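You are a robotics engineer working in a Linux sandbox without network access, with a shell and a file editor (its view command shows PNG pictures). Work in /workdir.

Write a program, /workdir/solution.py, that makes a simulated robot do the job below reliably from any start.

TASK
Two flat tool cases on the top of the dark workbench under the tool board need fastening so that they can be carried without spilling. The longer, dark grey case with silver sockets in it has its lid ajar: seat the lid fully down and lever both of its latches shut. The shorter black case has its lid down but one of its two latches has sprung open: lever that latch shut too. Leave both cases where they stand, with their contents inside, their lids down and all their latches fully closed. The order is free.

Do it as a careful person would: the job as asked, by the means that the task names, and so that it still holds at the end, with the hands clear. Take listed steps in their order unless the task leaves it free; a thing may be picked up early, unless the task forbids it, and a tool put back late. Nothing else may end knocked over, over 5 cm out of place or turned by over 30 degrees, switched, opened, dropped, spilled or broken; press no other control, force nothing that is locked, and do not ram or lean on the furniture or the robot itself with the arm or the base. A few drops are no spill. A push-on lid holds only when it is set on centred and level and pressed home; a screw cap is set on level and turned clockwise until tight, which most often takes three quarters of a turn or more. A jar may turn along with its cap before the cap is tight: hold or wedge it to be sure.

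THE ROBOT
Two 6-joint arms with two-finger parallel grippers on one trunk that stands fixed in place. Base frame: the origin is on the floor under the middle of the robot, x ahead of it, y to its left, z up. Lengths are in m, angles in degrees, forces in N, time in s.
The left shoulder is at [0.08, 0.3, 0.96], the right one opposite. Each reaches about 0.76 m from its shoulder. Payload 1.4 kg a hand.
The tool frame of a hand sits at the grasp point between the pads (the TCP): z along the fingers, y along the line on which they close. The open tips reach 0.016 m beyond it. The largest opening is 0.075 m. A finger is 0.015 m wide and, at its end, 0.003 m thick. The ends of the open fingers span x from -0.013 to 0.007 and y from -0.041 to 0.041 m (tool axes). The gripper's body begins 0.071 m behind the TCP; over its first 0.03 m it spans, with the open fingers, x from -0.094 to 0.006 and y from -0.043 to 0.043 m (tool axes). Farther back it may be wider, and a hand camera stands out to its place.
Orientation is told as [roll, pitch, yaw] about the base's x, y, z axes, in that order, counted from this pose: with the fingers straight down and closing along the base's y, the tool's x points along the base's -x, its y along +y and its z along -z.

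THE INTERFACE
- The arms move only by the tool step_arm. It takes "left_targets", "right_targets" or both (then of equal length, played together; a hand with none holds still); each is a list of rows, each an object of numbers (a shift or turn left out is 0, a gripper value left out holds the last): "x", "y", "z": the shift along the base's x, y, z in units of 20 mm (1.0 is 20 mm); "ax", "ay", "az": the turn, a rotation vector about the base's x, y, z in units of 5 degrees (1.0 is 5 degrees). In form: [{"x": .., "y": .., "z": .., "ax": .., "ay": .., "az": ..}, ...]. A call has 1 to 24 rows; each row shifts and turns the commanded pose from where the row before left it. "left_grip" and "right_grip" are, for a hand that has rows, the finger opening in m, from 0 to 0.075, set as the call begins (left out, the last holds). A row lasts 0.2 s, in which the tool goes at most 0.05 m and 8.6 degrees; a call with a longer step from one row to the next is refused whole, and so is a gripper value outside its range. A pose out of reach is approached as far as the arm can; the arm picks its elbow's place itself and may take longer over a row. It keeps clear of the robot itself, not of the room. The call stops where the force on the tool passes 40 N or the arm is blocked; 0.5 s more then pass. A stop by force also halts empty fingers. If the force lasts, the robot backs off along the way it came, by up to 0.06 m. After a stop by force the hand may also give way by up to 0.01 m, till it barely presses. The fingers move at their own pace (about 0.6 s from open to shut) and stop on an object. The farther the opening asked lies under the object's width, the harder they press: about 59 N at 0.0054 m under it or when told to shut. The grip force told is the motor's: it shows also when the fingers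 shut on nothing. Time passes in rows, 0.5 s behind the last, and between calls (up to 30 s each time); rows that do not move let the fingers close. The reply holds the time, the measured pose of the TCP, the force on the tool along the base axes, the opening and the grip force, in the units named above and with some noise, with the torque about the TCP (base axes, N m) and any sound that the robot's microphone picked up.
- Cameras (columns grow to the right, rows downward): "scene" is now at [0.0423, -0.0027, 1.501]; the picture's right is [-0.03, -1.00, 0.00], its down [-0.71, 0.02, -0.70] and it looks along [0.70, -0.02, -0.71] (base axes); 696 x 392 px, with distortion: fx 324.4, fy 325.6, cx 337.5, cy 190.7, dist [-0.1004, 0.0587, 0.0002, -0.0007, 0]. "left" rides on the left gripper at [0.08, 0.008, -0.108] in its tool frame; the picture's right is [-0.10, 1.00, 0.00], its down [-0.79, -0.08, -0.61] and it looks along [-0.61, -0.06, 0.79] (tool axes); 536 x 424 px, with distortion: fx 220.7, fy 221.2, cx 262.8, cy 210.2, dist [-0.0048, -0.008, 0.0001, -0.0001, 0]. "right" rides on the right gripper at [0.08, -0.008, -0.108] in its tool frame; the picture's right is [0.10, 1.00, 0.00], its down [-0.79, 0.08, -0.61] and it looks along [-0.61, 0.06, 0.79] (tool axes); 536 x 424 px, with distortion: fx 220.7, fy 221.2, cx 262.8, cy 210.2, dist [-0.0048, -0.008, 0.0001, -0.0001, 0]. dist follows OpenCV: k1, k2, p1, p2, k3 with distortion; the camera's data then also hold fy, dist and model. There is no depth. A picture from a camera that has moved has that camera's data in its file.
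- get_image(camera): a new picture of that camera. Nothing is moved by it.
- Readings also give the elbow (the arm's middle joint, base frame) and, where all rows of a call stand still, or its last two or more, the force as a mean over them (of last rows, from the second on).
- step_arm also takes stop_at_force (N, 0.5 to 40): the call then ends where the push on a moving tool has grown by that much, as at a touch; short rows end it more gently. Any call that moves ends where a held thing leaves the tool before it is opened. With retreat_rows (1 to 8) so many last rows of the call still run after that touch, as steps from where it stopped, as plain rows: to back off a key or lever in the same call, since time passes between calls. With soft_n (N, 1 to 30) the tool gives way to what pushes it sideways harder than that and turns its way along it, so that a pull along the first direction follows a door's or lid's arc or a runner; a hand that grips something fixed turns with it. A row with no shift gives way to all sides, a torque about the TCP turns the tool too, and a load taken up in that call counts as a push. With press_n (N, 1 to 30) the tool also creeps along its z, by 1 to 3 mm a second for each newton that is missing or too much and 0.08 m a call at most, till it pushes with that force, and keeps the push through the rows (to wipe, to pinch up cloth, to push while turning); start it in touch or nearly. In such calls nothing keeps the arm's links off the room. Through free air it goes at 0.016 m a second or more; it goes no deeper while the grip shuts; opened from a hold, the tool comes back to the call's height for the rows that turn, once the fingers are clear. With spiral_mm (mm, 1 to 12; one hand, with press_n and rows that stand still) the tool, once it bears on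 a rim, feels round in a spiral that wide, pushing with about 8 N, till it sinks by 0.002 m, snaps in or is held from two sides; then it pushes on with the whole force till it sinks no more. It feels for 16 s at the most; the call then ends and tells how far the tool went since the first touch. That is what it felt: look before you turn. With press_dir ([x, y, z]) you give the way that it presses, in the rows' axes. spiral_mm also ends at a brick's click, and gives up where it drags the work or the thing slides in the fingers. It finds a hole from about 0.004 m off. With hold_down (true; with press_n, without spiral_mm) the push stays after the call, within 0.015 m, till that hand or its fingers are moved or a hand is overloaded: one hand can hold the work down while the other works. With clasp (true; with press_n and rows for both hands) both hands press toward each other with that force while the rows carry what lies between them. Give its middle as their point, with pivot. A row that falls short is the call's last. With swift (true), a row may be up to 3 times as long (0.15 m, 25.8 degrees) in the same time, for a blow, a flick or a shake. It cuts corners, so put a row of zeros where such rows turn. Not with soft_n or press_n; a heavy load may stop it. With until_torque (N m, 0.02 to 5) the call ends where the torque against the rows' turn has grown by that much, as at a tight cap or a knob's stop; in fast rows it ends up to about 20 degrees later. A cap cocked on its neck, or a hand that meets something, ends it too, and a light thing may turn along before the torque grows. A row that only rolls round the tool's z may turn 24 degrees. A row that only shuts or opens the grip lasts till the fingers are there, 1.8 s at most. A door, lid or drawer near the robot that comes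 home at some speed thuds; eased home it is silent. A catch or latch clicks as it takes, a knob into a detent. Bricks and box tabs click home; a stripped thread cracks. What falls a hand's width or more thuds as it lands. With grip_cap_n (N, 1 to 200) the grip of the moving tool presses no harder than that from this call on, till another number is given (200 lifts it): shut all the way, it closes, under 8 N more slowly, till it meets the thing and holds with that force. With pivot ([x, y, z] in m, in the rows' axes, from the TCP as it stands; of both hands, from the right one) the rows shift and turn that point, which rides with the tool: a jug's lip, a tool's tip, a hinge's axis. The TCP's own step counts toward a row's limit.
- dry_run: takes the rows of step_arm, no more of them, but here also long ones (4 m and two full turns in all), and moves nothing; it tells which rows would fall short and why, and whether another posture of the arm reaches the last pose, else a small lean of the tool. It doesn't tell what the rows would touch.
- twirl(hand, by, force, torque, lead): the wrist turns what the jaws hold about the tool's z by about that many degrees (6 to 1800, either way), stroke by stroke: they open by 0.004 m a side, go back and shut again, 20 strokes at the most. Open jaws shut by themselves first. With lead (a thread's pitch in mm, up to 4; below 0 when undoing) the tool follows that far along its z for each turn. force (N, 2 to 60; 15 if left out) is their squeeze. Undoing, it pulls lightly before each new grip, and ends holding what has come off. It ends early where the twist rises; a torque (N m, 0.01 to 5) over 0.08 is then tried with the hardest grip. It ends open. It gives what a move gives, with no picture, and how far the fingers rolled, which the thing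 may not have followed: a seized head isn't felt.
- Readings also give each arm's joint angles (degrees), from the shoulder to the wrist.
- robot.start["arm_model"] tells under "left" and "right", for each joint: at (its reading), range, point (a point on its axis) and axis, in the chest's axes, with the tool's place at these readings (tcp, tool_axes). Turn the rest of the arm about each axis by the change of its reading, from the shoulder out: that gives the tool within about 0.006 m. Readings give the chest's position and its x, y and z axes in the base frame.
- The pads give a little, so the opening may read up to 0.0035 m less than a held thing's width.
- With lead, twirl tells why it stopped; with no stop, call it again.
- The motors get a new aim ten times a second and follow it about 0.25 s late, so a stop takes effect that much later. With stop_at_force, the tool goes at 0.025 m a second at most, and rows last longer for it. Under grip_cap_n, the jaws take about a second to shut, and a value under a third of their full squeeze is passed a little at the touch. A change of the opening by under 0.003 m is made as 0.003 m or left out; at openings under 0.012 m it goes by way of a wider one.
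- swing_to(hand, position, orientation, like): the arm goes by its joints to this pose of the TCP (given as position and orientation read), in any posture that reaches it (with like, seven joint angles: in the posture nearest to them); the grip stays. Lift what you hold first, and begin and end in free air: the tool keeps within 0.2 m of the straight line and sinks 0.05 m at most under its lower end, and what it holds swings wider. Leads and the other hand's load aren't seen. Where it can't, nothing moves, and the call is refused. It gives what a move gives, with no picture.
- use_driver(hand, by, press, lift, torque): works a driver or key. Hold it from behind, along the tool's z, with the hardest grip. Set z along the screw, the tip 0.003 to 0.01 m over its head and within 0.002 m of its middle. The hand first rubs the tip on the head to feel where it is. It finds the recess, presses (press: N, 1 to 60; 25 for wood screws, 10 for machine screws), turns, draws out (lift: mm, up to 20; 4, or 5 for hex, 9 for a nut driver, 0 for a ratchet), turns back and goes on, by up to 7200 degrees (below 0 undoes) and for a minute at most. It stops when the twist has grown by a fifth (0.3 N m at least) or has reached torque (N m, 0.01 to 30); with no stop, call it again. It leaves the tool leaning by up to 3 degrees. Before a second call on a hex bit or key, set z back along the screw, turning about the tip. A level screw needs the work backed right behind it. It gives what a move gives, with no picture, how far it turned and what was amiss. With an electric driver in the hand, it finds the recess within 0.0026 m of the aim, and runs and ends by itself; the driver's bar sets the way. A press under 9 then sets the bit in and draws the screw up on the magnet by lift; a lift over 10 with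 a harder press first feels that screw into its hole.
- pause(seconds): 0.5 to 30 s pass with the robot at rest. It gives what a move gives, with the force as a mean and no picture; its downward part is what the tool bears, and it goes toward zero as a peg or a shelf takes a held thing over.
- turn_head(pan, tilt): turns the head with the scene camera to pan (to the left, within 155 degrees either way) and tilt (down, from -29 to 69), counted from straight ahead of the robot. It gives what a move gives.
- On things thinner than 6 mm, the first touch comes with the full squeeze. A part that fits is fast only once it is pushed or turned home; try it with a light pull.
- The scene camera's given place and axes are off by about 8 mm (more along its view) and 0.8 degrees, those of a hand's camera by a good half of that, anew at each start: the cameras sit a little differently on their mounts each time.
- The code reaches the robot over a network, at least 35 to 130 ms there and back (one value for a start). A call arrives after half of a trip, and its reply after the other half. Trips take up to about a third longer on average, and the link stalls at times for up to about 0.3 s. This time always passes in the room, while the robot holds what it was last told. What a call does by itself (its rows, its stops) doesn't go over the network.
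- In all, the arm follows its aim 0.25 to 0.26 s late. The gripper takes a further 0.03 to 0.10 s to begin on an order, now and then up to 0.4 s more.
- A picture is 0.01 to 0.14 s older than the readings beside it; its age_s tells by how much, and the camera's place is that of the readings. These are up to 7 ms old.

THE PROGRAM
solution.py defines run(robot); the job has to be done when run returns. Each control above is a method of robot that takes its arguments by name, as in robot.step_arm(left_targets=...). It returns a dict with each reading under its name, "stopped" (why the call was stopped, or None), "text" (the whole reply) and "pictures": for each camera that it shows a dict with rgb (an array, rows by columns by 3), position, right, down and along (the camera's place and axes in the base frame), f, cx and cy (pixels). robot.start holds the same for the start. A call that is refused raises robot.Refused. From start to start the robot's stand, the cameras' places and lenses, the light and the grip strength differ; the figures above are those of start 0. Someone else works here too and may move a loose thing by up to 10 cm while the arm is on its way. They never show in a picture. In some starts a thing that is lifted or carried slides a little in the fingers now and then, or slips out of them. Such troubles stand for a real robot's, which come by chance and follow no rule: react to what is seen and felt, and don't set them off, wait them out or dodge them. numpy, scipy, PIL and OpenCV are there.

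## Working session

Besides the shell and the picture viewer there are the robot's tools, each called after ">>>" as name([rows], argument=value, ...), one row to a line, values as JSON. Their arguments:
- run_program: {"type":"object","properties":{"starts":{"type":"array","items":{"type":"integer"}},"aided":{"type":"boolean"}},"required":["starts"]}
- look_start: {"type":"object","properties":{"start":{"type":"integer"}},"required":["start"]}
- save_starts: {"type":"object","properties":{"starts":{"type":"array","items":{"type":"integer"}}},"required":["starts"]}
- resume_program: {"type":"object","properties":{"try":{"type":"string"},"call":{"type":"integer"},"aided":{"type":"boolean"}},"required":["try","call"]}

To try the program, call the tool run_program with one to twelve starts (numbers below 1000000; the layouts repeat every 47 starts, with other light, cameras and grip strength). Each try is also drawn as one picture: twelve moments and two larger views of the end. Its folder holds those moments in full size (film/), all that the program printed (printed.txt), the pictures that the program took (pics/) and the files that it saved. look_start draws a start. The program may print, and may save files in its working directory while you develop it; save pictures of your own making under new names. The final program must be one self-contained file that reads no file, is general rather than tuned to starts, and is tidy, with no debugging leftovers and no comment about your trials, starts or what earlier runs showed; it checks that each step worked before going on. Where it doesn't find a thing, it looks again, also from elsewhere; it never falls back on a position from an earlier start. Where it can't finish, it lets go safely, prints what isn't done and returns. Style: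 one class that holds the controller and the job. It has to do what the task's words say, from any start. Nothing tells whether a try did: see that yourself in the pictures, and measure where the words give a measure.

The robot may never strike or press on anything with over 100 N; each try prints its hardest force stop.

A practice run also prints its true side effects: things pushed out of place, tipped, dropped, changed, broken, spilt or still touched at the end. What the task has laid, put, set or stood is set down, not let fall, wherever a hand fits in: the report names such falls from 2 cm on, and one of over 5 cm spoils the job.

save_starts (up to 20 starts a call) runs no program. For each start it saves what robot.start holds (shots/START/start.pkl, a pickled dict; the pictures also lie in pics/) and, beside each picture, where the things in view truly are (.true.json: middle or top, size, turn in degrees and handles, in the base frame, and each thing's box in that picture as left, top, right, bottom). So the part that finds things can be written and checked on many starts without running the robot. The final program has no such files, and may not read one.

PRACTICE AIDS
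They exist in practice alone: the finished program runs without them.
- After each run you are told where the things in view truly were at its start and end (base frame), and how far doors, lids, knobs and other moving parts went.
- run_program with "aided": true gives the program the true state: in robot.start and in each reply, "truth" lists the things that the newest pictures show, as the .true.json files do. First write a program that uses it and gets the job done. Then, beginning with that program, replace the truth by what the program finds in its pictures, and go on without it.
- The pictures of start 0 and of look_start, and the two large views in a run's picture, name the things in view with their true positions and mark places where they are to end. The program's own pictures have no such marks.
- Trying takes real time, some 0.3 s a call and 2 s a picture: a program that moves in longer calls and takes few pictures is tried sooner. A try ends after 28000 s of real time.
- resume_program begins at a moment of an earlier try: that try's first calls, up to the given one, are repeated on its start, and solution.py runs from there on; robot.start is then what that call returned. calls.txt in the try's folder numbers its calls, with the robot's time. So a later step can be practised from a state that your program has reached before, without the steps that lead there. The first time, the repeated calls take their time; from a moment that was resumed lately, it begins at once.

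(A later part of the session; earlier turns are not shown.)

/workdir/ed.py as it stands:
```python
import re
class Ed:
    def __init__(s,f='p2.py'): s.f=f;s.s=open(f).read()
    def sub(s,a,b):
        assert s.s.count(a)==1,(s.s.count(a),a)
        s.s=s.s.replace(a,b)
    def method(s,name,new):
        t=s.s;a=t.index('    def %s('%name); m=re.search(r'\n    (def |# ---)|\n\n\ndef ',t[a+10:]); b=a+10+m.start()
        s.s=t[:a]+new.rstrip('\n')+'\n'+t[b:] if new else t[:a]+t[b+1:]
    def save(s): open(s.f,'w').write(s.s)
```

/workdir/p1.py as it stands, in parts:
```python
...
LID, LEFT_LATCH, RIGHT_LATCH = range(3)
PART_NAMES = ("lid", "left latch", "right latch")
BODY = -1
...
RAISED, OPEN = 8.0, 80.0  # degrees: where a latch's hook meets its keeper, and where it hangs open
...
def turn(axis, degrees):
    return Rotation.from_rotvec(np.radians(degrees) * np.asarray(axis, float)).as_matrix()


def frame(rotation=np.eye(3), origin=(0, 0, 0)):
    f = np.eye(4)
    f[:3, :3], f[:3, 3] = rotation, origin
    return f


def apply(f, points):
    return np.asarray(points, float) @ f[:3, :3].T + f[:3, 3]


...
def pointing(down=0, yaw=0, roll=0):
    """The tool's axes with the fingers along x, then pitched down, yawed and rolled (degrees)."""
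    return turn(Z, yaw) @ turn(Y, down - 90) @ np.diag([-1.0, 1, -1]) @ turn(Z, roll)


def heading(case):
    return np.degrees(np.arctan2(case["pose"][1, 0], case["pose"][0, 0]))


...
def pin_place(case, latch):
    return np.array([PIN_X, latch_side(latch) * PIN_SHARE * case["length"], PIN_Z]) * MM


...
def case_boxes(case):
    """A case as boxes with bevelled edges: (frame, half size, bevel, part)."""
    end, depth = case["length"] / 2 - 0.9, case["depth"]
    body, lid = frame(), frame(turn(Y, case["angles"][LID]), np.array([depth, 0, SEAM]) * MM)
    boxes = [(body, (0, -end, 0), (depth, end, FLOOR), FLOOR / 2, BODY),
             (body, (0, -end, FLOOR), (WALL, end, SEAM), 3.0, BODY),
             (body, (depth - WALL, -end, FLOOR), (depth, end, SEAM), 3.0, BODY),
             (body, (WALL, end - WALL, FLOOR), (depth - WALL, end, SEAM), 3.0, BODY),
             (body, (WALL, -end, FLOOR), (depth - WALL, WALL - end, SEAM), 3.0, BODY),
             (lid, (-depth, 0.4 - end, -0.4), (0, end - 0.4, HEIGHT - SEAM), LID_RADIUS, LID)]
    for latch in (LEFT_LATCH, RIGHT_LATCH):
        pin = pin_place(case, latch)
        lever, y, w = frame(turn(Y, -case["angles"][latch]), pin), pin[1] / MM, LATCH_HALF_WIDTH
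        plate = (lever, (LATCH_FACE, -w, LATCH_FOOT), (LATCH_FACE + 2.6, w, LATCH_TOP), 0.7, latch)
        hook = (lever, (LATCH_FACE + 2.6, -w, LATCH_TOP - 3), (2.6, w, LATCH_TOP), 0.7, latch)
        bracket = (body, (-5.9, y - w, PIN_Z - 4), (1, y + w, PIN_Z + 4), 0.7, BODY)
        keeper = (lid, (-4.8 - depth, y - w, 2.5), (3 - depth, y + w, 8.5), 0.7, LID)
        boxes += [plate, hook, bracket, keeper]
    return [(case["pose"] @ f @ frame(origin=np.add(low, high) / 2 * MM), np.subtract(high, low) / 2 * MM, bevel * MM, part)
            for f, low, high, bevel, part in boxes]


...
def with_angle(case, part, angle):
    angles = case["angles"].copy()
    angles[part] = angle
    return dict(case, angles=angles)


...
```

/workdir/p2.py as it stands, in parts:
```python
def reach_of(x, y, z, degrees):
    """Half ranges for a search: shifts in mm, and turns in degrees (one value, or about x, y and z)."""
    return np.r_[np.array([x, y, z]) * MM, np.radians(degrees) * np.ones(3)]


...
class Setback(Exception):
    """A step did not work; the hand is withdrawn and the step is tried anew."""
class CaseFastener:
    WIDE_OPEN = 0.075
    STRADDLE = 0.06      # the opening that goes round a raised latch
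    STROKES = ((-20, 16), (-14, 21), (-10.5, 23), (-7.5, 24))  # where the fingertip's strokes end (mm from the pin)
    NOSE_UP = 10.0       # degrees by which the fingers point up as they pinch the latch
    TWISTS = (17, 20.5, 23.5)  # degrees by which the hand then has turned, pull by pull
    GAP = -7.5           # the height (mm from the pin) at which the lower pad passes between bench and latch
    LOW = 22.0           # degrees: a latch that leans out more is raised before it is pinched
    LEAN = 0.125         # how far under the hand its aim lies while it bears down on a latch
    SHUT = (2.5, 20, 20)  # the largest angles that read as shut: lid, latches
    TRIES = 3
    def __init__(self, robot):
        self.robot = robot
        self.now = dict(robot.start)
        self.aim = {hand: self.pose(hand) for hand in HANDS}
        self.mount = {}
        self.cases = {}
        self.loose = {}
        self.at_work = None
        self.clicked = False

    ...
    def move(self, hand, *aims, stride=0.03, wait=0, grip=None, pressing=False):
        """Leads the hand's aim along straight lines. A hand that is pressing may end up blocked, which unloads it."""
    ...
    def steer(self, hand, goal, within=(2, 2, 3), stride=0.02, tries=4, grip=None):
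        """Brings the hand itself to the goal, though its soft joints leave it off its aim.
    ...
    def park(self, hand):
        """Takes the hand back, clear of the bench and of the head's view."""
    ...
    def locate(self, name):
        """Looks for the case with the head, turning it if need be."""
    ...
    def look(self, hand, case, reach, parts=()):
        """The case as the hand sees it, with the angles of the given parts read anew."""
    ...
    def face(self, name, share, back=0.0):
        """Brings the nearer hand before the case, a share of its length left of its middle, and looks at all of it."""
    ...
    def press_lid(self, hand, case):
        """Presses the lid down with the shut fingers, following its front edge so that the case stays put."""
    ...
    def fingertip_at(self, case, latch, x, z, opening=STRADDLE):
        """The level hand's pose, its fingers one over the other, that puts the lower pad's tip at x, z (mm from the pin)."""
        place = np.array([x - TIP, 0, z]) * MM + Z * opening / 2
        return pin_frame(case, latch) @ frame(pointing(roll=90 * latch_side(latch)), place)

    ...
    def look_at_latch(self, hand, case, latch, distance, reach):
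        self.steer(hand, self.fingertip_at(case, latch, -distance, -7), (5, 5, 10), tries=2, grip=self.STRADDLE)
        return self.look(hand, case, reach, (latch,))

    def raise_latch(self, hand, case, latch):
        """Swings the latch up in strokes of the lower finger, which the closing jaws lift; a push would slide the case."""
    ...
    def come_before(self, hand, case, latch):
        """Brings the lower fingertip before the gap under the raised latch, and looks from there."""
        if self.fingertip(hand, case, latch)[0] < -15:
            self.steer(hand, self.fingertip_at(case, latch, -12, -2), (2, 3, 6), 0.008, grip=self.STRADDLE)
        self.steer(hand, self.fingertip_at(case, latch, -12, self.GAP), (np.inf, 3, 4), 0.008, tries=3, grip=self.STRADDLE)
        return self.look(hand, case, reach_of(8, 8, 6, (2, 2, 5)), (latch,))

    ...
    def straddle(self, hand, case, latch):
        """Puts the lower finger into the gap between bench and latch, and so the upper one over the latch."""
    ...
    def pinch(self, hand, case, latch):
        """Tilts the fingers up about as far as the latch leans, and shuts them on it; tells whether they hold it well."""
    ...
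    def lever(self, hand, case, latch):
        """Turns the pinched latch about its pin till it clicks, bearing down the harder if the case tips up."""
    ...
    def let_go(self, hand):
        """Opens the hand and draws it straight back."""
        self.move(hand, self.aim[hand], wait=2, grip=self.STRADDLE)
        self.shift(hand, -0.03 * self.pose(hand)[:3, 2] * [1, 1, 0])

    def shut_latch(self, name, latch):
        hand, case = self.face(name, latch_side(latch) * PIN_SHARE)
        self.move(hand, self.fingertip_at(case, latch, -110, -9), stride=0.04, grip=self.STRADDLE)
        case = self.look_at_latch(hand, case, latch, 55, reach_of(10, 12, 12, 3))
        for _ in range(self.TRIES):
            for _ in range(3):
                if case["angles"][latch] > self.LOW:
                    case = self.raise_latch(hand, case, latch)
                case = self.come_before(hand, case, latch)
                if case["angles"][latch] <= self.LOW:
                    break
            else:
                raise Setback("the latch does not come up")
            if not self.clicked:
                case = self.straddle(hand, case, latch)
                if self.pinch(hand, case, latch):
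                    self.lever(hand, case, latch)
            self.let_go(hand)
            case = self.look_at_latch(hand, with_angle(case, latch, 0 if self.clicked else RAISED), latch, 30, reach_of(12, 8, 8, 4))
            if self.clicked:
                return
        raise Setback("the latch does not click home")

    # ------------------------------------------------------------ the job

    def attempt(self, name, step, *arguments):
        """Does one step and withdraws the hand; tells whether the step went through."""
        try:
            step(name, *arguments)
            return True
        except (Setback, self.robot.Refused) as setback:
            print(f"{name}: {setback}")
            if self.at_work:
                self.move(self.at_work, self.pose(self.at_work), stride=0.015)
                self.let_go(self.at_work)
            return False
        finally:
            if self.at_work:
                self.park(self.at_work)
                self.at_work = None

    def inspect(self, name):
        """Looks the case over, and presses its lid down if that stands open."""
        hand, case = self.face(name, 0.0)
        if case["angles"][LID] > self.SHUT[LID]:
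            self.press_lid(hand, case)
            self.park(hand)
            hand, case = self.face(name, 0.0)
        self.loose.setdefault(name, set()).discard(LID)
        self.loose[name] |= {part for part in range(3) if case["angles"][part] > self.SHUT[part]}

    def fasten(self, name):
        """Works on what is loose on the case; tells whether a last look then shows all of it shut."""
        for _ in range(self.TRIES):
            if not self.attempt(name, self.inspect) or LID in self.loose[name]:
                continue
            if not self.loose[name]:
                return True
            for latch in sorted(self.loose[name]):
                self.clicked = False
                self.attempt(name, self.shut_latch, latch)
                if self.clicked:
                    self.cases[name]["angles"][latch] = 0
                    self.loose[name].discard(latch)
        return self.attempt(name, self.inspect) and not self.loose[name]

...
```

```bash
cd /workdir && cat > e38.py <<'EOF'
from ed import *
e=Ed()
e.method('face','''    def face(self, name, latches):
        """Brings the nearer hand before these latches and looks at them and the lid, after a setback from another place."""
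        case = self.locate(name)
        spot = apply(case["pose"], np.mean([pin_place(case, latch) for latch in latches], 0) * Y)
        hand = self.at_work = "left" if spot[1] > 0.02 else "right"
        standpoint = frame(pointing(down=5), self.STANDPOINTS[self.setbacks % len(self.STANDPOINTS)])
        self.steer(hand, frame(turn(Z, heading(case)), spot) @ standpoint, (8, 8, 8), 0.04, grip=self.WIDE_OPEN)
        case = self.look(hand, case, reach_of(35, 35, 45, 4), (LID, *latches))
        self.cases[name]["angles"] = case["angles"].copy()
        return hand, case
''')
e.sub("    STRADDLE = 0.06 ","    STANDPOINTS = ((-0.125, 0, 0.065), (-0.14, 0.015, 0.075), (-0.125, -0.015, 0.055))  # to look at a case from\n    STRADDLE = 0.06 ")
e.sub("        self.loose = {}\n","        self.loose = {}        # for each case, its parts that were last seen open\n        self.unclicked = set()  # the latches that were worked on and have not clicked yet\n        self.setbacks = 0\n")
e.method('shut_latch','''    def shut_latch(self, name, latch):
        """Raises the latch and levers it home, unless a close look shows that it has been shut all along."""
        hand, case = self.face(name, (latch,))
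        self.move(hand, self.fingertip_at(case, latch, -110, -9), stride=0.04, grip=self.STRADDLE)
        case = self.look_at_latch(hand, case, latch, 55, reach_of(10, 12, 12, 3))
        if case["angles"][latch] <= self.SHUT[latch] and (name, latch) not in self.unclicked:
            return
        self.unclicked.add((name, latch))
        for _ in range(self.TRIES):
            for _ in range(self.TRIES):
                if case["angles"][latch] > self.LOW:
                    case = self.raise_latch(hand, case, latch)
                case = self.come_before(hand, case, latch)
                if case["angles"][latch] <= self.LOW:
                    break
            else:
                raise Setback("the latch does not come up")
            if not self.clicked:
                case = self.straddle(hand, case, latch)
                if self.pinch(hand, case, latch):
                    self.lever(hand, case, latch)
            self.let_go(hand)
            if self.clicked:
                return
            case = self.look_at_latch(hand, with_angle(case, latch, RAISED), latch, 30, reach_of(15, 10, 8, (4, 4, 7)))
        raise Setback("the latch does not click home")
''')
e.sub('''            print(f"{name}: {setback}")
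''','''            print(f"{name}: {setback}")
            self.setbacks += 1
''')
e.method('inspect','''    def inspect(self, name):
        """Looks the case over, and presses its lid down if that stands open."""
        hand, case = self.face(name, LATCHES)
        if case["angles"][LID] > self.SHUT[LID]:
            self.press_lid(hand, case)
            self.park(hand)
            hand, case = self.face(name, LATCHES)
        self.loose[name] = {part for part in (LID, *LATCHES)
                            if case["angles"][part] > self.SHUT[part] or (name, part) in self.unclicked}
''')
e.method('fasten','''    def fasten(self, name):
        """Works on what is loose on the case; tells whether a last look then shows all of it shut."""
        for _ in range(self.TRIES):
            if not self.attempt(name, self.inspect) or LID in self.loose[name]:
                continue
            if not self.loose[name]:
                return True
            for latch in sorted(self.loose[name]):
                self.clicked = False
                if self.attempt(name, self.shut_latch, latch) or self.clicked:
                    self.cases[name]["angles"][latch] = 0
                    self.unclicked.discard((name, latch))
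        return self.attempt(name, self.inspect) and not self.loose[name]
''')
e.save()
e=Ed('p1.py')
e.sub('PART_NAMES = ','LATCHES = (LEFT_LATCH, RIGHT_LATCH)\nPART_NAMES = ')
e.sub('for latch in (LEFT_LATCH, RIGHT_LATCH):','for latch in LATCHES:')
e.save()
EOF
cp p1.py p1_v37.py; python e38.py && cat p1.py p2.py dev.py > solution.py && python -c "import solution" && cp p2.py p2_v38.py
```

```text
(no output)
```

>>> run_program(starts=[10,11,12,13,14,15,16,17], aided=true)

```text
start 10: the program ran to its end; ended at 244 s after 162 calls; force stops 0; side effects: none; picture: runs/038_start10/film.png
truly, at the start (base frame, m): bit case left latch middle [0.564, -0.13, 1.087], turned to 80.0 degrees (shut 0.0, open 80.0); socket set case lid middle [0.646, 0.05, 1.136], turned to 29.7 degrees (shut 0.0, open 105.0); socket set case left latch middle [0.57, 0.146, 1.087], turned to 80.0 degrees (shut 0.0, open 80.0); socket set case right latch middle [0.57, -0.046, 1.087], turned to 80.0 degrees (shut 0.0, open 80.0); bit case right latch middle [0.576, -0.27, 1.105], turned to 0.0 degrees (shut 0.0, open 80.0); bit case middle [0.622, -0.2, 1.091], turned -90.0 degrees; quarter-inch socket middle [0.614, 0.155, 1.092], turned -90.0 degrees; bit case lid middle [0.623, -0.2, 1.116], turned to -0.0 degrees (shut 0.0, open 105.0); quarter-inch socket middle [0.614, 0.125, 1.092], turned -90.0 degrees; quarter-inch socket middle [0.614, 0.095, 1.092], turned -90.0 degrees; quarter-inch socket middle [0.614, 0.065, 1.092], turned -90.0 degrees; glove tub middle [0.7, 0.207, 0.665], turned -90.0 degrees; socket set case middle [0.632, 0.05, 1.089], turned -90.0 degrees; quarter-inch socket middle [0.614, 0.035, 1.092], turned -90.0 degrees; patch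 kit case right latch middle [0.718, 0.415, 1.1], turned to 0.0 degrees (shut 0.0, open 80.0); pannier bag middle [0.78, 0.387, 0.764], turned -90.0 degrees
truly, at the end (base frame, m): bit case left latch middle [0.588, -0.124, 1.105], turned to 0.0 degrees (shut 0.0, open 80.0); socket set case lid middle [0.65, 0.05, 1.115], turned to 0.2 degrees (shut 0.0, open 105.0); socket set case left latch middle [0.597, 0.145, 1.106], turned to 0.0 degrees (shut 0.0, open 80.0); socket set case right latch middle [0.599, -0.047, 1.106], turned to 0.0 degrees (shut 0.0, open 80.0); bit case right latch middle [0.578, -0.264, 1.105], turned to 0.0 degrees (shut 0.0, open 80.0); bit case middle [0.628, -0.197, 1.091], turned -94.0 degrees; bit case lid middle [0.63, -0.197, 1.116], turned to -0.0 degrees (shut 0.0, open 105.0); patch kit case right latch middle [0.718, 0.415, 1.1], turned to 0.0 degrees (shut 0.0, open 80.0); patch kit case left latch middle [0.708, 0.489, 1.1], turned to 0.0 degrees (shut 0.0, open 80.0); socket set case middle [0.648, 0.049, 1.089], turned -89.0 degrees; saddle bag middle [0.68, 0.579, 1.095], turned -80.0 degrees; patch kit case middle [0.752, 0.457, 1.087], turned -82.0 degrees; bench mat middle [0.76, -0.443, 1.076], turned -89.0 degrees; patch kit case lid middle [0.754, 0.458, 1.107], turned to -0.0 degrees (shut 0.0, open 105.0)
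truly, parts that move: bit case left latch turns from 0 (shut) to 80 (open) degrees: 80 at the start, -0 to 80 on the way, 0 at the end; socket set case lid turns from 0 (shut) to 105 (open) degrees: 29.7 at the start, -0 to 29.7 on the way, 0.2 at the end; socket set case left latch turns from 0 (shut) to 80 (open) degrees: 80 at the start, -0 to 80 on the way, 0 at the end; socket set case right latch turns from 0 (shut) to 80 (open) degrees: 80 at the start, 0 to 80 on the way, 0 at the end; bit case right latch turns from 0 (shut) to 80 (open) degrees: 0 at the start, 0 to 0 on the way, 0 at the end; bit case lid turns from 0 (shut) to 105 (open) degrees: -0 at the start, -0 to -0 on the way, -0 at the end; patch kit case right latch turns from 0 (shut) to 80 (open) degrees: 0 at the start, 0 to 0 on the way, 0 at the end; patch kit case left latch turns from 0 (shut) to 80 (open) degrees: 0 at the start, 0 to 0 on the way, 0 at the end

start 11: the program ran to its end; ended at 235 s after 153 calls; force stops 0; side effects: none; picture: runs/038_start11/film.png
truly, at the start (base frame, m): bit case left latch middle [0.614, -0.08, 1.087], turned to 80.0 degrees (shut 0.0, open 80.0); socket set case lid middle [0.696, 0.1, 1.136], turned to 29.7 degrees (shut 0.0, open 105.0); socket set case left latch middle [0.62, 0.196, 1.087], turned to 80.0 degrees (shut 0.0, open 80.0); socket set case right latch middle [0.62, 0.004, 1.087], turned to 80.0 degrees (shut 0.0, open 80.0); bit case right latch middle [0.626, -0.22, 1.105], turned to 0.0 degrees (shut 0.0, open 80.0); quarter-inch socket middle [0.664, 0.205, 1.092], turned -90.0 degrees; quarter-inch socket middle [0.664, 0.175, 1.092], turned -90.0 degrees; quarter-inch socket middle [0.664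, 0.145, 1.092], turned -90.0 degrees; bit case middle [0.672, -0.15, 1.091], turned -90.0 degrees; quarter-inch socket middle [0.664, 0.115, 1.092], turned -90.0 degrees; bit case lid middle [0.673, -0.15, 1.116], turned to -0.0 degrees (shut 0.0, open 105.0); quarter-inch socket middle [0.664, 0.085, 1.092], turned -90.0 degrees; socket set case middle [0.682, 0.1, 1.089], turned -90.0 degrees; quarter-inch socket middle [0.664, 0.055, 1.092], turned -90.0 degrees; glove tub middle [0.75, 0.257, 0.665], turned -90.0 degrees
truly, at the end (base frame, m): bit case left latch middle [0.634, -0.075, 1.105], turned to 0.0 degrees (shut 0.0, open 80.0); socket set case lid middle [0.687, 0.101, 1.115], turned to -0.0 degrees (shut 0.0, open 105.0); socket set case left latch middle [0.634, 0.198, 1.106], turned to 0.0 degrees (shut 0.0, open 80.0); socket set case right latch middle [0.635, 0.005, 1.106], turned to 0.0 degrees (shut 0.0, open 80.0); bit case right latch middle [0.626, -0.216, 1.105], turned to 0.0 degrees (shut 0.0, open 80.0); bit case middle [0.675, -0.148, 1.091], turned -93.0 degrees; bit case lid middle [0.676, -0.148, 1.116], turned to -0.0 degrees (shut 0.0, open 105.0); socket set case middle [0.684, 0.101, 1.089], turned -90.0 degrees; patch kit case right latch middle [0.768, 0.465, 1.1], turned to 0.0 degrees (shut 0.0, open 80.0); patch kit case left latch middle [0.758, 0.539, 1.1], turned to 0.0 degrees (shut 0.0, open 80.0); bench mat middle [0.81, -0.393, 1.076], turned -89.0 degrees
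truly, parts that move: bit case left latch turns from 0 (shut) to 80 (open) degrees: 80 at the start, -0 to 80 on the way, 0 at the end; socket set case lid turns from 0 (shut) to 105 (open) degrees: 29.7 at the start, -0 to 29.7 on the way, -0 at the end; socket set case left latch turns from 0 (shut) to 80 (open) degrees: 80 at the start, -0 to 80 on the way, 0 at the end; socket set case right latch turns from 0 (shut) to 80 (open) degrees: 80 at the start, 0 to 80 on the way, 0 at the end; bit case right latch turns from 0 (shut) to 80 (open) degrees: 0 at the start, 0 to 0 on the way, 0 at the end; bit case lid turns from 0 (shut) to 105 (open) degrees: -0 at the start, -0 to -0 on the way, -0 at the end; patch kit case right latch turns from 0 (shut) to 80 (open) degrees: 0 at the start, 0 to 0 on the way, 0 at the end; patch kit case left latch turns from 0 (shut) to 80 (open) degrees: 0 at the start, 0 to 0 on the way, 0 at the end

start 12: the program ran to its end; ended at 250 s after 169 calls; force stops 0; side effects: none; picture: runs/038_start12/film.png
truly, at the start (base frame, m): bit case left latch middle [0.664, -0.13, 1.087], turned to 80.0 degrees (shut 0.0, open 80.0); socket set case lid middle [0.746, 0.05, 1.136], turned to 29.7 degrees (shut 0.0, open 105.0); socket set case left latch middle [0.67, 0.146, 1.087], turned to 80.0 degrees (shut 0.0, open 80.0); socket set case right latch middle [0.67, -0.046, 1.087], turned to 80.0 degrees (shut 0.0, open 80.0); bit case right latch middle [0.676, -0.27, 1.105], turned to 0.0 degrees (shut 0.0, open 80.0); bit case middle [0.722, -0.2, 1.091], turned -90.0 degrees; quarter-inch socket middle [0.714, 0.155, 1.092], turned -90.0 degrees; bit case lid middle [0.723, -0.2, 1.116],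 turned to -0.0 degrees (shut 0.0, open 105.0); quarter-inch socket middle [0.714, 0.125, 1.092], turned -90.0 degrees; quarter-inch socket middle [0.714, 0.095, 1.092], turned -90.0 degrees; quarter-inch socket middle [0.714, 0.065, 1.092], turned -90.0 degrees
truly, at the end (base frame, m): bit case left latch middle [0.683, -0.126, 1.105], turned to 0.0 degrees (shut 0.0, open 80.0); socket set case lid middle [0.728, 0.048, 1.115], turned to -0.0 degrees (shut 0.0, open 105.0); socket set case left latch middle [0.681, 0.147, 1.106], turned to 0.0 degrees (shut 0.0, open 80.0); socket set case right latch middle [0.67, -0.045, 1.106], turned to 0.0 degrees (shut 0.0, open 80.0); bit case right latch middle [0.677, -0.267, 1.105], turned to 0.0 degrees (shut 0.0, open 80.0); bit case middle [0.725, -0.199, 1.091], turned -93.0 degrees; bit case lid middle [0.726, -0.199, 1.116], turned to -0.0 degrees (shut 0.0, open 105.0); socket set case middle [0.725, 0.048, 1.089], turned -93.0 degrees; patch kit case right latch middle [0.818, 0.415, 1.1], turned to 0.0 degrees (shut 0.0, open 80.0)
truly, parts that move: bit case left latch turns from 0 (shut) to 80 (open) degrees: 80 at the start, -0 to 80 on the way, 0 at the end; socket set case lid turns from 0 (shut) to 105 (open) degrees: 29.7 at the start, -0 to 29.7 on the way, -0 at the end; socket set case left latch turns from 0 (shut) to 80 (open) degrees: 80 at the start, 0 to 80 on the way, 0 at the end; socket set case right latch turns from 0 (shut) to 80 (open) degrees: 80 at the start, 0 to 80 on the way, 0 at the end; bit case right latch turns from 0 (shut) to 80 (open) degrees: 0 at the start, 0 to 0 on the way, 0 at the end; bit case lid turns from 0 (shut) to 105 (open) degrees: -0 at the start, -0 to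 -0 on the way, -0 at the end; patch kit case right latch turns from 0 (shut) to 80 (open) degrees: 0 at the start, 0 to 0 on the way, 0 at the end; patch kit case lid turns from 0 (shut) to 105 (open) degrees: -0 at the start, -0 to -0 on the way, -0 at the end

start 13: the program ran to its end; ended at 139 s after 92 calls; force stops 0; side effects: none; picture: runs/038_start13/film.png
truly, at the start (base frame, m): bit case left latch middle [0.614, -0.13, 1.087], turned to 80.0 degrees (shut 0.0, open 80.0); socket set case lid middle [0.696, 0.05, 1.136], turned to 29.7 degrees (shut 0.0, open 105.0); socket set case left latch middle [0.62, 0.146, 1.087], turned to 80.0 degrees (shut 0.0, open 80.0); socket set case right latch middle [0.62, -0.046, 1.087], turned to 80.0 degrees (shut 0.0, open 80.0); bit case right latch middle [0.626, -0.27, 1.105], turned to 0.0 degrees (shut 0.0, open 80.0); bit case middle [0.672, -0.2, 1.091], turned -90.0 degrees; quarter-inch socket middle [0.664, 0.155, 1.092], turned -90.0 degrees; bit case lid middle [0.673, -0.2, 1.116], turned to -0.0 degrees (shut 0.0, open 105.0); quarter-inch socket middle [0.664, 0.125, 1.092], turned -90.0 degrees; quarter-inch socket middle [0.664, 0.095, 1.092], turned -90.0 degrees; quarter-inch socket middle [0.664, 0.065, 1.092], turned -90.0 degrees; glove tub middle [0.75, 0.207, 0.665], turned -90.0 degrees; quarter-inch socket middle [0.664, 0.035, 1.092], turned -90.0 degrees; socket set case middle [0.682, 0.05, 1.089], turned -90.0 degrees; patch kit case right latch middle [0.768, 0.415, 1.1], turned to 0.0 degrees (shut 0.0, open 80.0); quarter-inch socket middle [0.664, 0.005, 1.092], turned -90.0 degrees
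truly, at the end (base frame, m): bit case left latch middle [0.635, -0.126, 1.105], turned to 0.0 degrees (shut 0.0, open 80.0); socket set case lid middle [0.696, 0.05, 1.136], turned to 29.7 degrees (shut 0.0, open 105.0); socket set case left latch middle [0.62, 0.146, 1.087], turned to 80.0 degrees (shut 0.0, open 80.0); socket set case right latch middle [0.62, -0.046, 1.087], turned to 80.0 degrees (shut 0.0, open 80.0); bit case right latch middle [0.626, -0.266, 1.105], turned to 0.0 degrees (shut 0.0, open 80.0); bit case middle [0.676, -0.199, 1.091], turned -93.0 degrees; bit case lid middle [0.677, -0.199, 1.116], turned to 0.1 degrees (shut 0.0, open 105.0); quarter-inch socket middle [0.664, 0.155, 1.092], turned -90.0 degrees; quarter-inch socket middle [0.664, 0.125, 1.092], turned -90.0 degrees; quarter-inch socket middle [0.664, 0.095, 1.092], turned -90.0 degrees; quarter-inch socket middle [0.664, 0.065, 1.092], turned -90.0 degrees; patch kit case right latch middle [0.768, 0.415, 1.1], turned to 0.0 degrees (shut 0.0, open 80.0); patch kit case left latch middle [0.758, 0.489, 1.1], turned to 0.0 degrees (shut 0.0, open 80.0); quarter-inch socket middle [0.664, 0.035, 1.092], turned -90.0 degrees; socket set case middle [0.682, 0.05, 1.089], turned -90.0 degrees; saddle bag middle [0.73, 0.579, 1.095], turned -80.0 degrees
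truly, parts that move: bit case left latch turns from 0 (shut) to 80 (open) degrees: 80 at the start, 0 to 80 on the way, 0 at the end; socket set case lid turns from 0 (shut) to 105 (open) degrees: 29.7 at the start, 29.7 to 29.7 on the way, 29.7 at the end; socket set case left latch turns from 0 (shut) to 80 (open) degrees: 80 at the start, 80 to 80 on the way, 80 at the end; socket set case right latch turns from 0 (shut) to 80 (open) degrees: 80 at the start, 80 to 80 on the way, 80 at the end; bit case right latch turns from 0 (shut) to 80 (open) degrees: 0 at the start, 0 to 0 on the way, 0 at the end; bit case lid turns from 0 (shut) to 105 (open) degrees: -0 at the start, -0 to 0.1 on the way, 0.1 at the end; patch kit case right latch turns from 0 (shut) to 80 (open) degrees: 0 at the start, 0 to 0 on the way, 0 at the end; patch kit case left latch turns from 0 (shut) to 80 (open) degrees: 0 at the start, 0 to 0 on the way, 0 at the end
socket case: the left hand does not see it clearly
socket case: the left hand does not see it clearly
socket case: the left hand does not see it clearly
socket case: the left hand does not see it clearly
Not done: the socket case is not seen to be fastened.

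start 14: the program ran to its end; ended at 242 s after 159 calls; force stops 0; side effects: none; picture: runs/038_start14/film.png
truly, at the start (base frame, m): bit case left latch middle [0.614, -0.18, 1.087], turned to 80.0 degrees (shut 0.0, open 80.0); socket set case lid middle [0.696, 0.0, 1.136], turned to 29.7 degrees (shut 0.0, open 105.0); socket set case left latch middle [0.62, 0.096, 1.087], turned to 80.0 degrees (shut 0.0, open 80.0); socket set case right latch middle [0.62, -0.096, 1.087], turned to 80.0 degrees (shut 0.0, open 80.0); bit case right latch middle [0.626, -0.32, 1.105], turned to 0.0 degrees (shut 0.0, open 80.0); bit case middle [0.672, -0.25, 1.091], turned -90.0 degrees; bit case lid middle [0.673, -0.25, 1.116], turned to -0.0 degrees (shut 0.0, open 105.0); quarter-inch socket middle [0.664, 0.105, 1.092], turned -90.0 degrees; quarter-inch socket middle [0.664, 0.075, 1.092], turned -90.0 degrees; quarter-inch socket middle [0.664, 0.045, 1.092], turned -90.0 degrees; quarter-inch socket middle [0.664, -0.045, 1.092], turned -90.0 degrees; patch kit case right latch middle [0.768, 0.365, 1.1], turned to 0.0 degrees (shut 0.0, open 80.0); boxed brake pads middle [0.735, 0.487, 0.681], turned -91.0 degrees; glove tub middle [0.75, 0.157, 0.665], turned -90.0 degrees; quarter-inch socket middle [0.664, 0.015, 1.092], turned -90.0 degrees; patch kit case left latch middle [0.758, 0.439, 1.1], turned to 0.0 degrees (shut 0.0, open 80.0)
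truly, at the end (base frame, m): bit case left latch middle [0.636, -0.173, 1.105], turned to 0.0 degrees (shut 0.0, open 80.0); socket set case lid middle [0.693, -0.005, 1.115], turned to 0.2 degrees (shut 0.0, open 105.0); socket set case left latch middle [0.64, 0.091, 1.106], turned to 0.0 degrees (shut 0.0, open 80.0); socket set case right latch middle [0.641, -0.101, 1.106], turned to 0.0 degrees (shut 0.0, open 80.0); bit case right latch middle [0.622, -0.313, 1.105], turned to 0.0 degrees (shut 0.0, open 80.0); bit case middle [0.674, -0.247, 1.091], turned -96.0 degrees; bit case lid middle [0.675, -0.248, 1.116], turned to -0.0 degrees (shut 0.0, open 105.0); patch kit case right latch middle [0.768, 0.365, 1.1], turned to 0.0 degrees (shut 0.0, open 80.0); patch kit case left latch middle [0.758, 0.439, 1.1], turned to 0.0 degrees (shut 0.0, open 80.0); saddle bag middle [0.73, 0.529, 1.095], turned -80.0 degrees; patch kit case middle [0.802, 0.407, 1.087], turned -82.0 degrees; patch kit case lid middle [0.804, 0.408, 1.107], turned to -0.0 degrees (shut 0.0, open 105.0)
truly, parts that move: bit case left latch turns from 0 (shut) to 80 (open) degrees: 80 at the start, 0 to 80 on the way, 0 at the end; socket set case lid turns from 0 (shut) to 105 (open) degrees: 29.7 at the start, -0 to 29.7 on the way, 0.2 at the end; socket set case left latch turns from 0 (shut) to 80 (open) degrees: 80 at the start, -0 to 80 on the way, 0 at the end; socket set case right latch turns from 0 (shut) to 80 (open) degrees: 80 at the start, 0 to 80 on the way, 0 at the end; bit case right latch turns from 0 (shut) to 80 (open) degrees: 0 at the start, 0 to 0 on the way, 0 at the end; bit case lid turns from 0 (shut) to 105 (open) degrees: -0 at the start, -0 to -0 on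 the way, -0 at the end; patch kit case right latch turns from 0 (shut) to 80 (open) degrees: 0 at the start, 0 to 0 on the way, 0 at the end; patch kit case left latch turns from 0 (shut) to 80 (open) degrees: 0 at the start, 0 to 0 on the way, 0 at the end

start 15: the program ran to its end; ended at 240 s after 155 calls; force stops 0; side effects: none; picture: runs/038_start15/film.png
truly, at the start (base frame, m): bit case left latch middle [0.564, -0.13, 1.087], turned to 80.0 degrees (shut 0.0, open 80.0); socket set case lid middle [0.646, 0.05, 1.136], turned to 29.7 degrees (shut 0.0, open 105.0); socket set case left latch middle [0.57, 0.146, 1.087], turned to 80.0 degrees (shut 0.0, open 80.0); socket set case right latch middle [0.57, -0.046, 1.087], turned to 80.0 degrees (shut 0.0, open 80.0); bit case right latch middle [0.576, -0.27, 1.105], turned to 0.0 degrees (shut 0.0, open 80.0); bit case middle [0.622, -0.2, 1.091], turned -90.0 degrees; quarter-inch socket middle [0.614, 0.155, 1.092], turned -90.0 degrees; bit case lid middle [0.623, -0.2, 1.116], turned to -0.0 degrees (shut 0.0, open 105.0); quarter-inch socket middle [0.614, 0.125, 1.092], turned -90.0 degrees; quarter-inch socket middle [0.614, 0.095, 1.092], turned -90.0 degrees; quarter-inch socket middle [0.614, 0.065, 1.092], turned -90.0 degrees; glove tub middle [0.7, 0.207, 0.665], turned -90.0 degrees; socket set case middle [0.632, 0.05, 1.089], turned -90.0 degrees; quarter-inch socket middle [0.614, 0.035, 1.092], turned -90.0 degrees; patch kit case right latch middle [0.718, 0.415, 1.1], turned to 0.0 degrees (shut 0.0, open 80.0); pannier bag middle [0.78, 0.387, 0.764], turned -90.0 degrees
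truly, at the end (base frame, m): bit case left latch middle [0.581, -0.127, 1.105], turned to 0.0 degrees (shut 0.0, open 80.0); socket set case lid middle [0.643, 0.049, 1.115], turned to -0.0 degrees (shut 0.0, open 105.0); socket set case left latch middle [0.592, 0.146, 1.106], turned to 0.0 degrees (shut 0.0, open 80.0); socket set case right latch middle [0.589, -0.047, 1.106], turned to 0.0 degrees (shut 0.0, open 80.0); bit case right latch middle [0.576, -0.267, 1.105], turned to 0.0 degrees (shut 0.0, open 80.0); bit case middle [0.624, -0.198, 1.091], turned -92.0 degrees; bit case lid middle [0.625, -0.198, 1.116], turned to -0.0 degrees (shut 0.0, open 105.0); patch kit case right latch middle [0.718, 0.415, 1.1], turned to 0.0 degrees (shut 0.0, open 80.0); patch kit case left latch middle [0.708, 0.489, 1.1], turned to 0.0 degrees (shut 0.0, open 80.0); socket set case middle [0.64, 0.049, 1.089], turned -91.0 degrees; saddle bag middle [0.68, 0.579, 1.095], turned -80.0 degrees; patch kit case middle [0.752, 0.457, 1.087], turned -82.0 degrees; bench mat middle [0.76, -0.443, 1.076], turned -89.0 degrees; patch kit case lid middle [0.754, 0.458, 1.107], turned to -0.0 degrees (shut 0.0, open 105.0)
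truly, parts that move: bit case left latch turns from 0 (shut) to 80 (open) degrees: 80 at the start, -0 to 80 on the way, 0 at the end; socket set case lid turns from 0 (shut) to 105 (open) degrees: 29.7 at the start, -0 to 29.7 on the way, -0 at the end; socket set case left latch turns from 0 (shut) to 80 (open) degrees: 80 at the start, 0 to 80 on the way, 0 at the end; socket set case right latch turns from 0 (shut) to 80 (open) degrees: 80 at the start, 0 to 80 on the way, 0 at the end; bit case right latch turns from 0 (shut) to 80 (open) degrees: 0 at the start, 0 to 0 on the way, 0 at the end; bit case lid turns from 0 (shut) to 105 (open) degrees: -0 at the start, -0 to -0 on the way, -0 at the end; patch kit case right latch turns from 0 (shut) to 80 (open) degrees: 0 at the start, 0 to 0 on the way, 0 at the end; patch kit case left latch turns from 0 (shut) to 80 (open) degrees: 0 at the start, 0 to 0 on the way, 0 at the end

start 16: the program ran to its end; ended at 241 s after 162 calls; force stops 0; side effects: none; picture: runs/038_start16/film.png
truly, at the start (base frame, m): bit case left latch middle [0.614, -0.08, 1.087], turned to 80.0 degrees (shut 0.0, open 80.0); socket set case lid middle [0.696, 0.1, 1.136], turned to 29.7 degrees (shut 0.0, open 105.0); socket set case left latch middle [0.62, 0.196, 1.087], turned to 80.0 degrees (shut 0.0, open 80.0); socket set case right latch middle [0.62, 0.004, 1.087], turned to 80.0 degrees (shut 0.0, open 80.0); bit case right latch middle [0.626, -0.22, 1.105], turned to 0.0 degrees (shut 0.0, open 80.0); quarter-inch socket middle [0.664, 0.205, 1.092], turned -90.0 degrees; quarter-inch socket middle [0.664, 0.175, 1.092], turned -90.0 degrees; quarter-inch socket middle [0.664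, 0.145, 1.092], turned -90.0 degrees; bit case middle [0.672, -0.15, 1.091], turned -90.0 degrees; quarter-inch socket middle [0.664, 0.115, 1.092], turned -90.0 degrees; bit case lid middle [0.673, -0.15, 1.116], turned to -0.0 degrees (shut 0.0, open 105.0); quarter-inch socket middle [0.664, 0.085, 1.092], turned -90.0 degrees; socket set case middle [0.682, 0.1, 1.089], turned -90.0 degrees; quarter-inch socket middle [0.664, 0.055, 1.092], turned -90.0 degrees; glove tub middle [0.75, 0.257, 0.665], turned -90.0 degrees
truly, at the end (base frame, m): bit case left latch middle [0.643, -0.071, 1.105], turned to 0.0 degrees (shut 0.0, open 80.0); socket set case lid middle [0.692, 0.101, 1.115], turned to -0.0 degrees (shut 0.0, open 105.0); socket set case left latch middle [0.641, 0.197, 1.106], turned to 0.0 degrees (shut 0.0, open 80.0); socket set case right latch middle [0.64, 0.005, 1.106], turned to 0.0 degrees (shut 0.0, open 80.0); bit case right latch middle [0.629, -0.211, 1.105], turned to 0.0 degrees (shut 0.0, open 80.0); bit case middle [0.681, -0.145, 1.091], turned -95.0 degrees; bit case lid middle [0.682, -0.146, 1.117], turned to -0.0 degrees (shut 0.0, open 105.0); socket set case middle [0.69, 0.101, 1.089], turned -90.0 degrees; patch kit case right latch middle [0.768, 0.465, 1.1], turned to 0.0 degrees (shut 0.0, open 80.0); bench mat middle [0.81, -0.393, 1.076], turned -89.0 degrees; patch kit case left latch middle [0.758, 0.539, 1.1], turned to 0.0 degrees (shut 0.0, open 80.0)
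truly, parts that move: bit case left latch turns from 0 (shut) to 80 (open) degrees: 80 at the start, 0 to 80 on the way, 0 at the end; socket set case lid turns from 0 (shut) to 105 (open) degrees: 29.7 at the start, -0 to 29.7 on the way, -0 at the end; socket set case left latch turns from 0 (shut) to 80 (open) degrees: 80 at the start, -0 to 80 on the way, 0 at the end; socket set case right latch turns from 0 (shut) to 80 (open) degrees: 80 at the start, 0 to 80 on the way, 0 at the end; bit case right latch turns from 0 (shut) to 80 (open) degrees: 0 at the start, 0 to 0 on the way, 0 at the end; bit case lid turns from 0 (shut) to 105 (open) degrees: -0 at the start, -0 to -0 on the way, -0 at the end; patch kit case right latch turns from 0 (shut) to 80 (open) degrees: 0 at the start, 0 to 0 on the way, 0 at the end; patch kit case left latch turns from 0 (shut) to 80 (open) degrees: 0 at the start, 0 to 0 on the way, 0 at the end

start 17: the program ran to its end; ended at 364 s after 246 calls; force stops 1, the hardest at 40 N; side effects: none; picture: runs/038_start17/film.png
truly, at the start (base frame, m): bit case left latch middle [0.664, -0.13, 1.087], turned to 80.0 degrees (shut 0.0, open 80.0); socket set case lid middle [0.746, 0.05, 1.136], turned to 29.7 degrees (shut 0.0, open 105.0); socket set case left latch middle [0.67, 0.146, 1.087], turned to 80.0 degrees (shut 0.0, open 80.0); socket set case right latch middle [0.67, -0.046, 1.087], turned to 80.0 degrees (shut 0.0, open 80.0); bit case right latch middle [0.676, -0.27, 1.105], turned to 0.0 degrees (shut 0.0, open 80.0); bit case middle [0.722, -0.2, 1.091], turned -90.0 degrees; quarter-inch socket middle [0.714, 0.155, 1.092], turned -90.0 degrees; bit case lid middle [0.723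, -0.2, 1.116], turned to -0.0 degrees (shut 0.0, open 105.0); quarter-inch socket middle [0.714, 0.125, 1.092], turned -90.0 degrees; quarter-inch socket middle [0.714, 0.095, 1.092], turned -90.0 degrees; quarter-inch socket middle [0.714, 0.065, 1.092], turned -90.0 degrees
truly, at the end (base frame, m): bit case left latch middle [0.682, -0.126, 1.105], turned to 0.0 degrees (shut 0.0, open 80.0); socket set case lid middle [0.75, 0.064, 1.115], turned to -0.0 degrees (shut 0.0, open 105.0); socket set case left latch middle [0.674, 0.143, 1.106], turned to 0.0 degrees (shut 0.0, open 80.0); socket set case right latch middle [0.721, -0.044, 1.104], turned to 16.0 degrees (shut 0.0, open 80.0); bit case right latch middle [0.675, -0.267, 1.105], turned to 0.0 degrees (shut 0.0, open 80.0); bit case middle [0.724, -0.199, 1.091], turned -93.0 degrees; bit case lid middle [0.725, -0.199, 1.116], turned to -0.0 degrees (shut 0.0, open 105.0)
truly, parts that move: bit case left latch turns from 0 (shut) to 80 (open) degrees: 80 at the start, 0 to 80 on the way, 0 at the end; socket set case lid turns from 0 (shut) to 105 (open) degrees: 29.7 at the start, -0 to 29.7 on the way, -0 at the end; socket set case left latch turns from 0 (shut) to 80 (open) degrees: 80 at the start, -0 to 80 on the way, 0 at the end; socket set case right latch turns from 0 (shut) to 80 (open) degrees: 80 at the start, 6.8 to 80 on the way, 16 at the end; bit case right latch turns from 0 (shut) to 80 (open) degrees: 0 at the start, 0 to 0 on the way, 0 at the end; bit case lid turns from 0 (shut) to 105 (open) degrees: -0 at the start, -0 to -0 on the way, -0 at the end; patch kit case right latch turns from 0 (shut) to 80 (open) degrees: 0 at the start, 0 to 0 on the way, 0 at the end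; patch kit case lid turns from 0 (shut) to 105 (open) degrees: -0 at the start, -0 to -0 on the way, -0 at the end
socket case: the right arm was stopped: stopped in row 12 (right hand): the held thing left the tool; the commanded pose is now the measured one
socket case: the fingers did not get round the latch
socket case: the right arm was stopped: stopped in row 5 (right hand): the force on the tool passed its limit at 40 N (the readings are from after the stop); the commanded pose is now the measured one
Not done: the socket case is not seen to be fastened (right latch).
```

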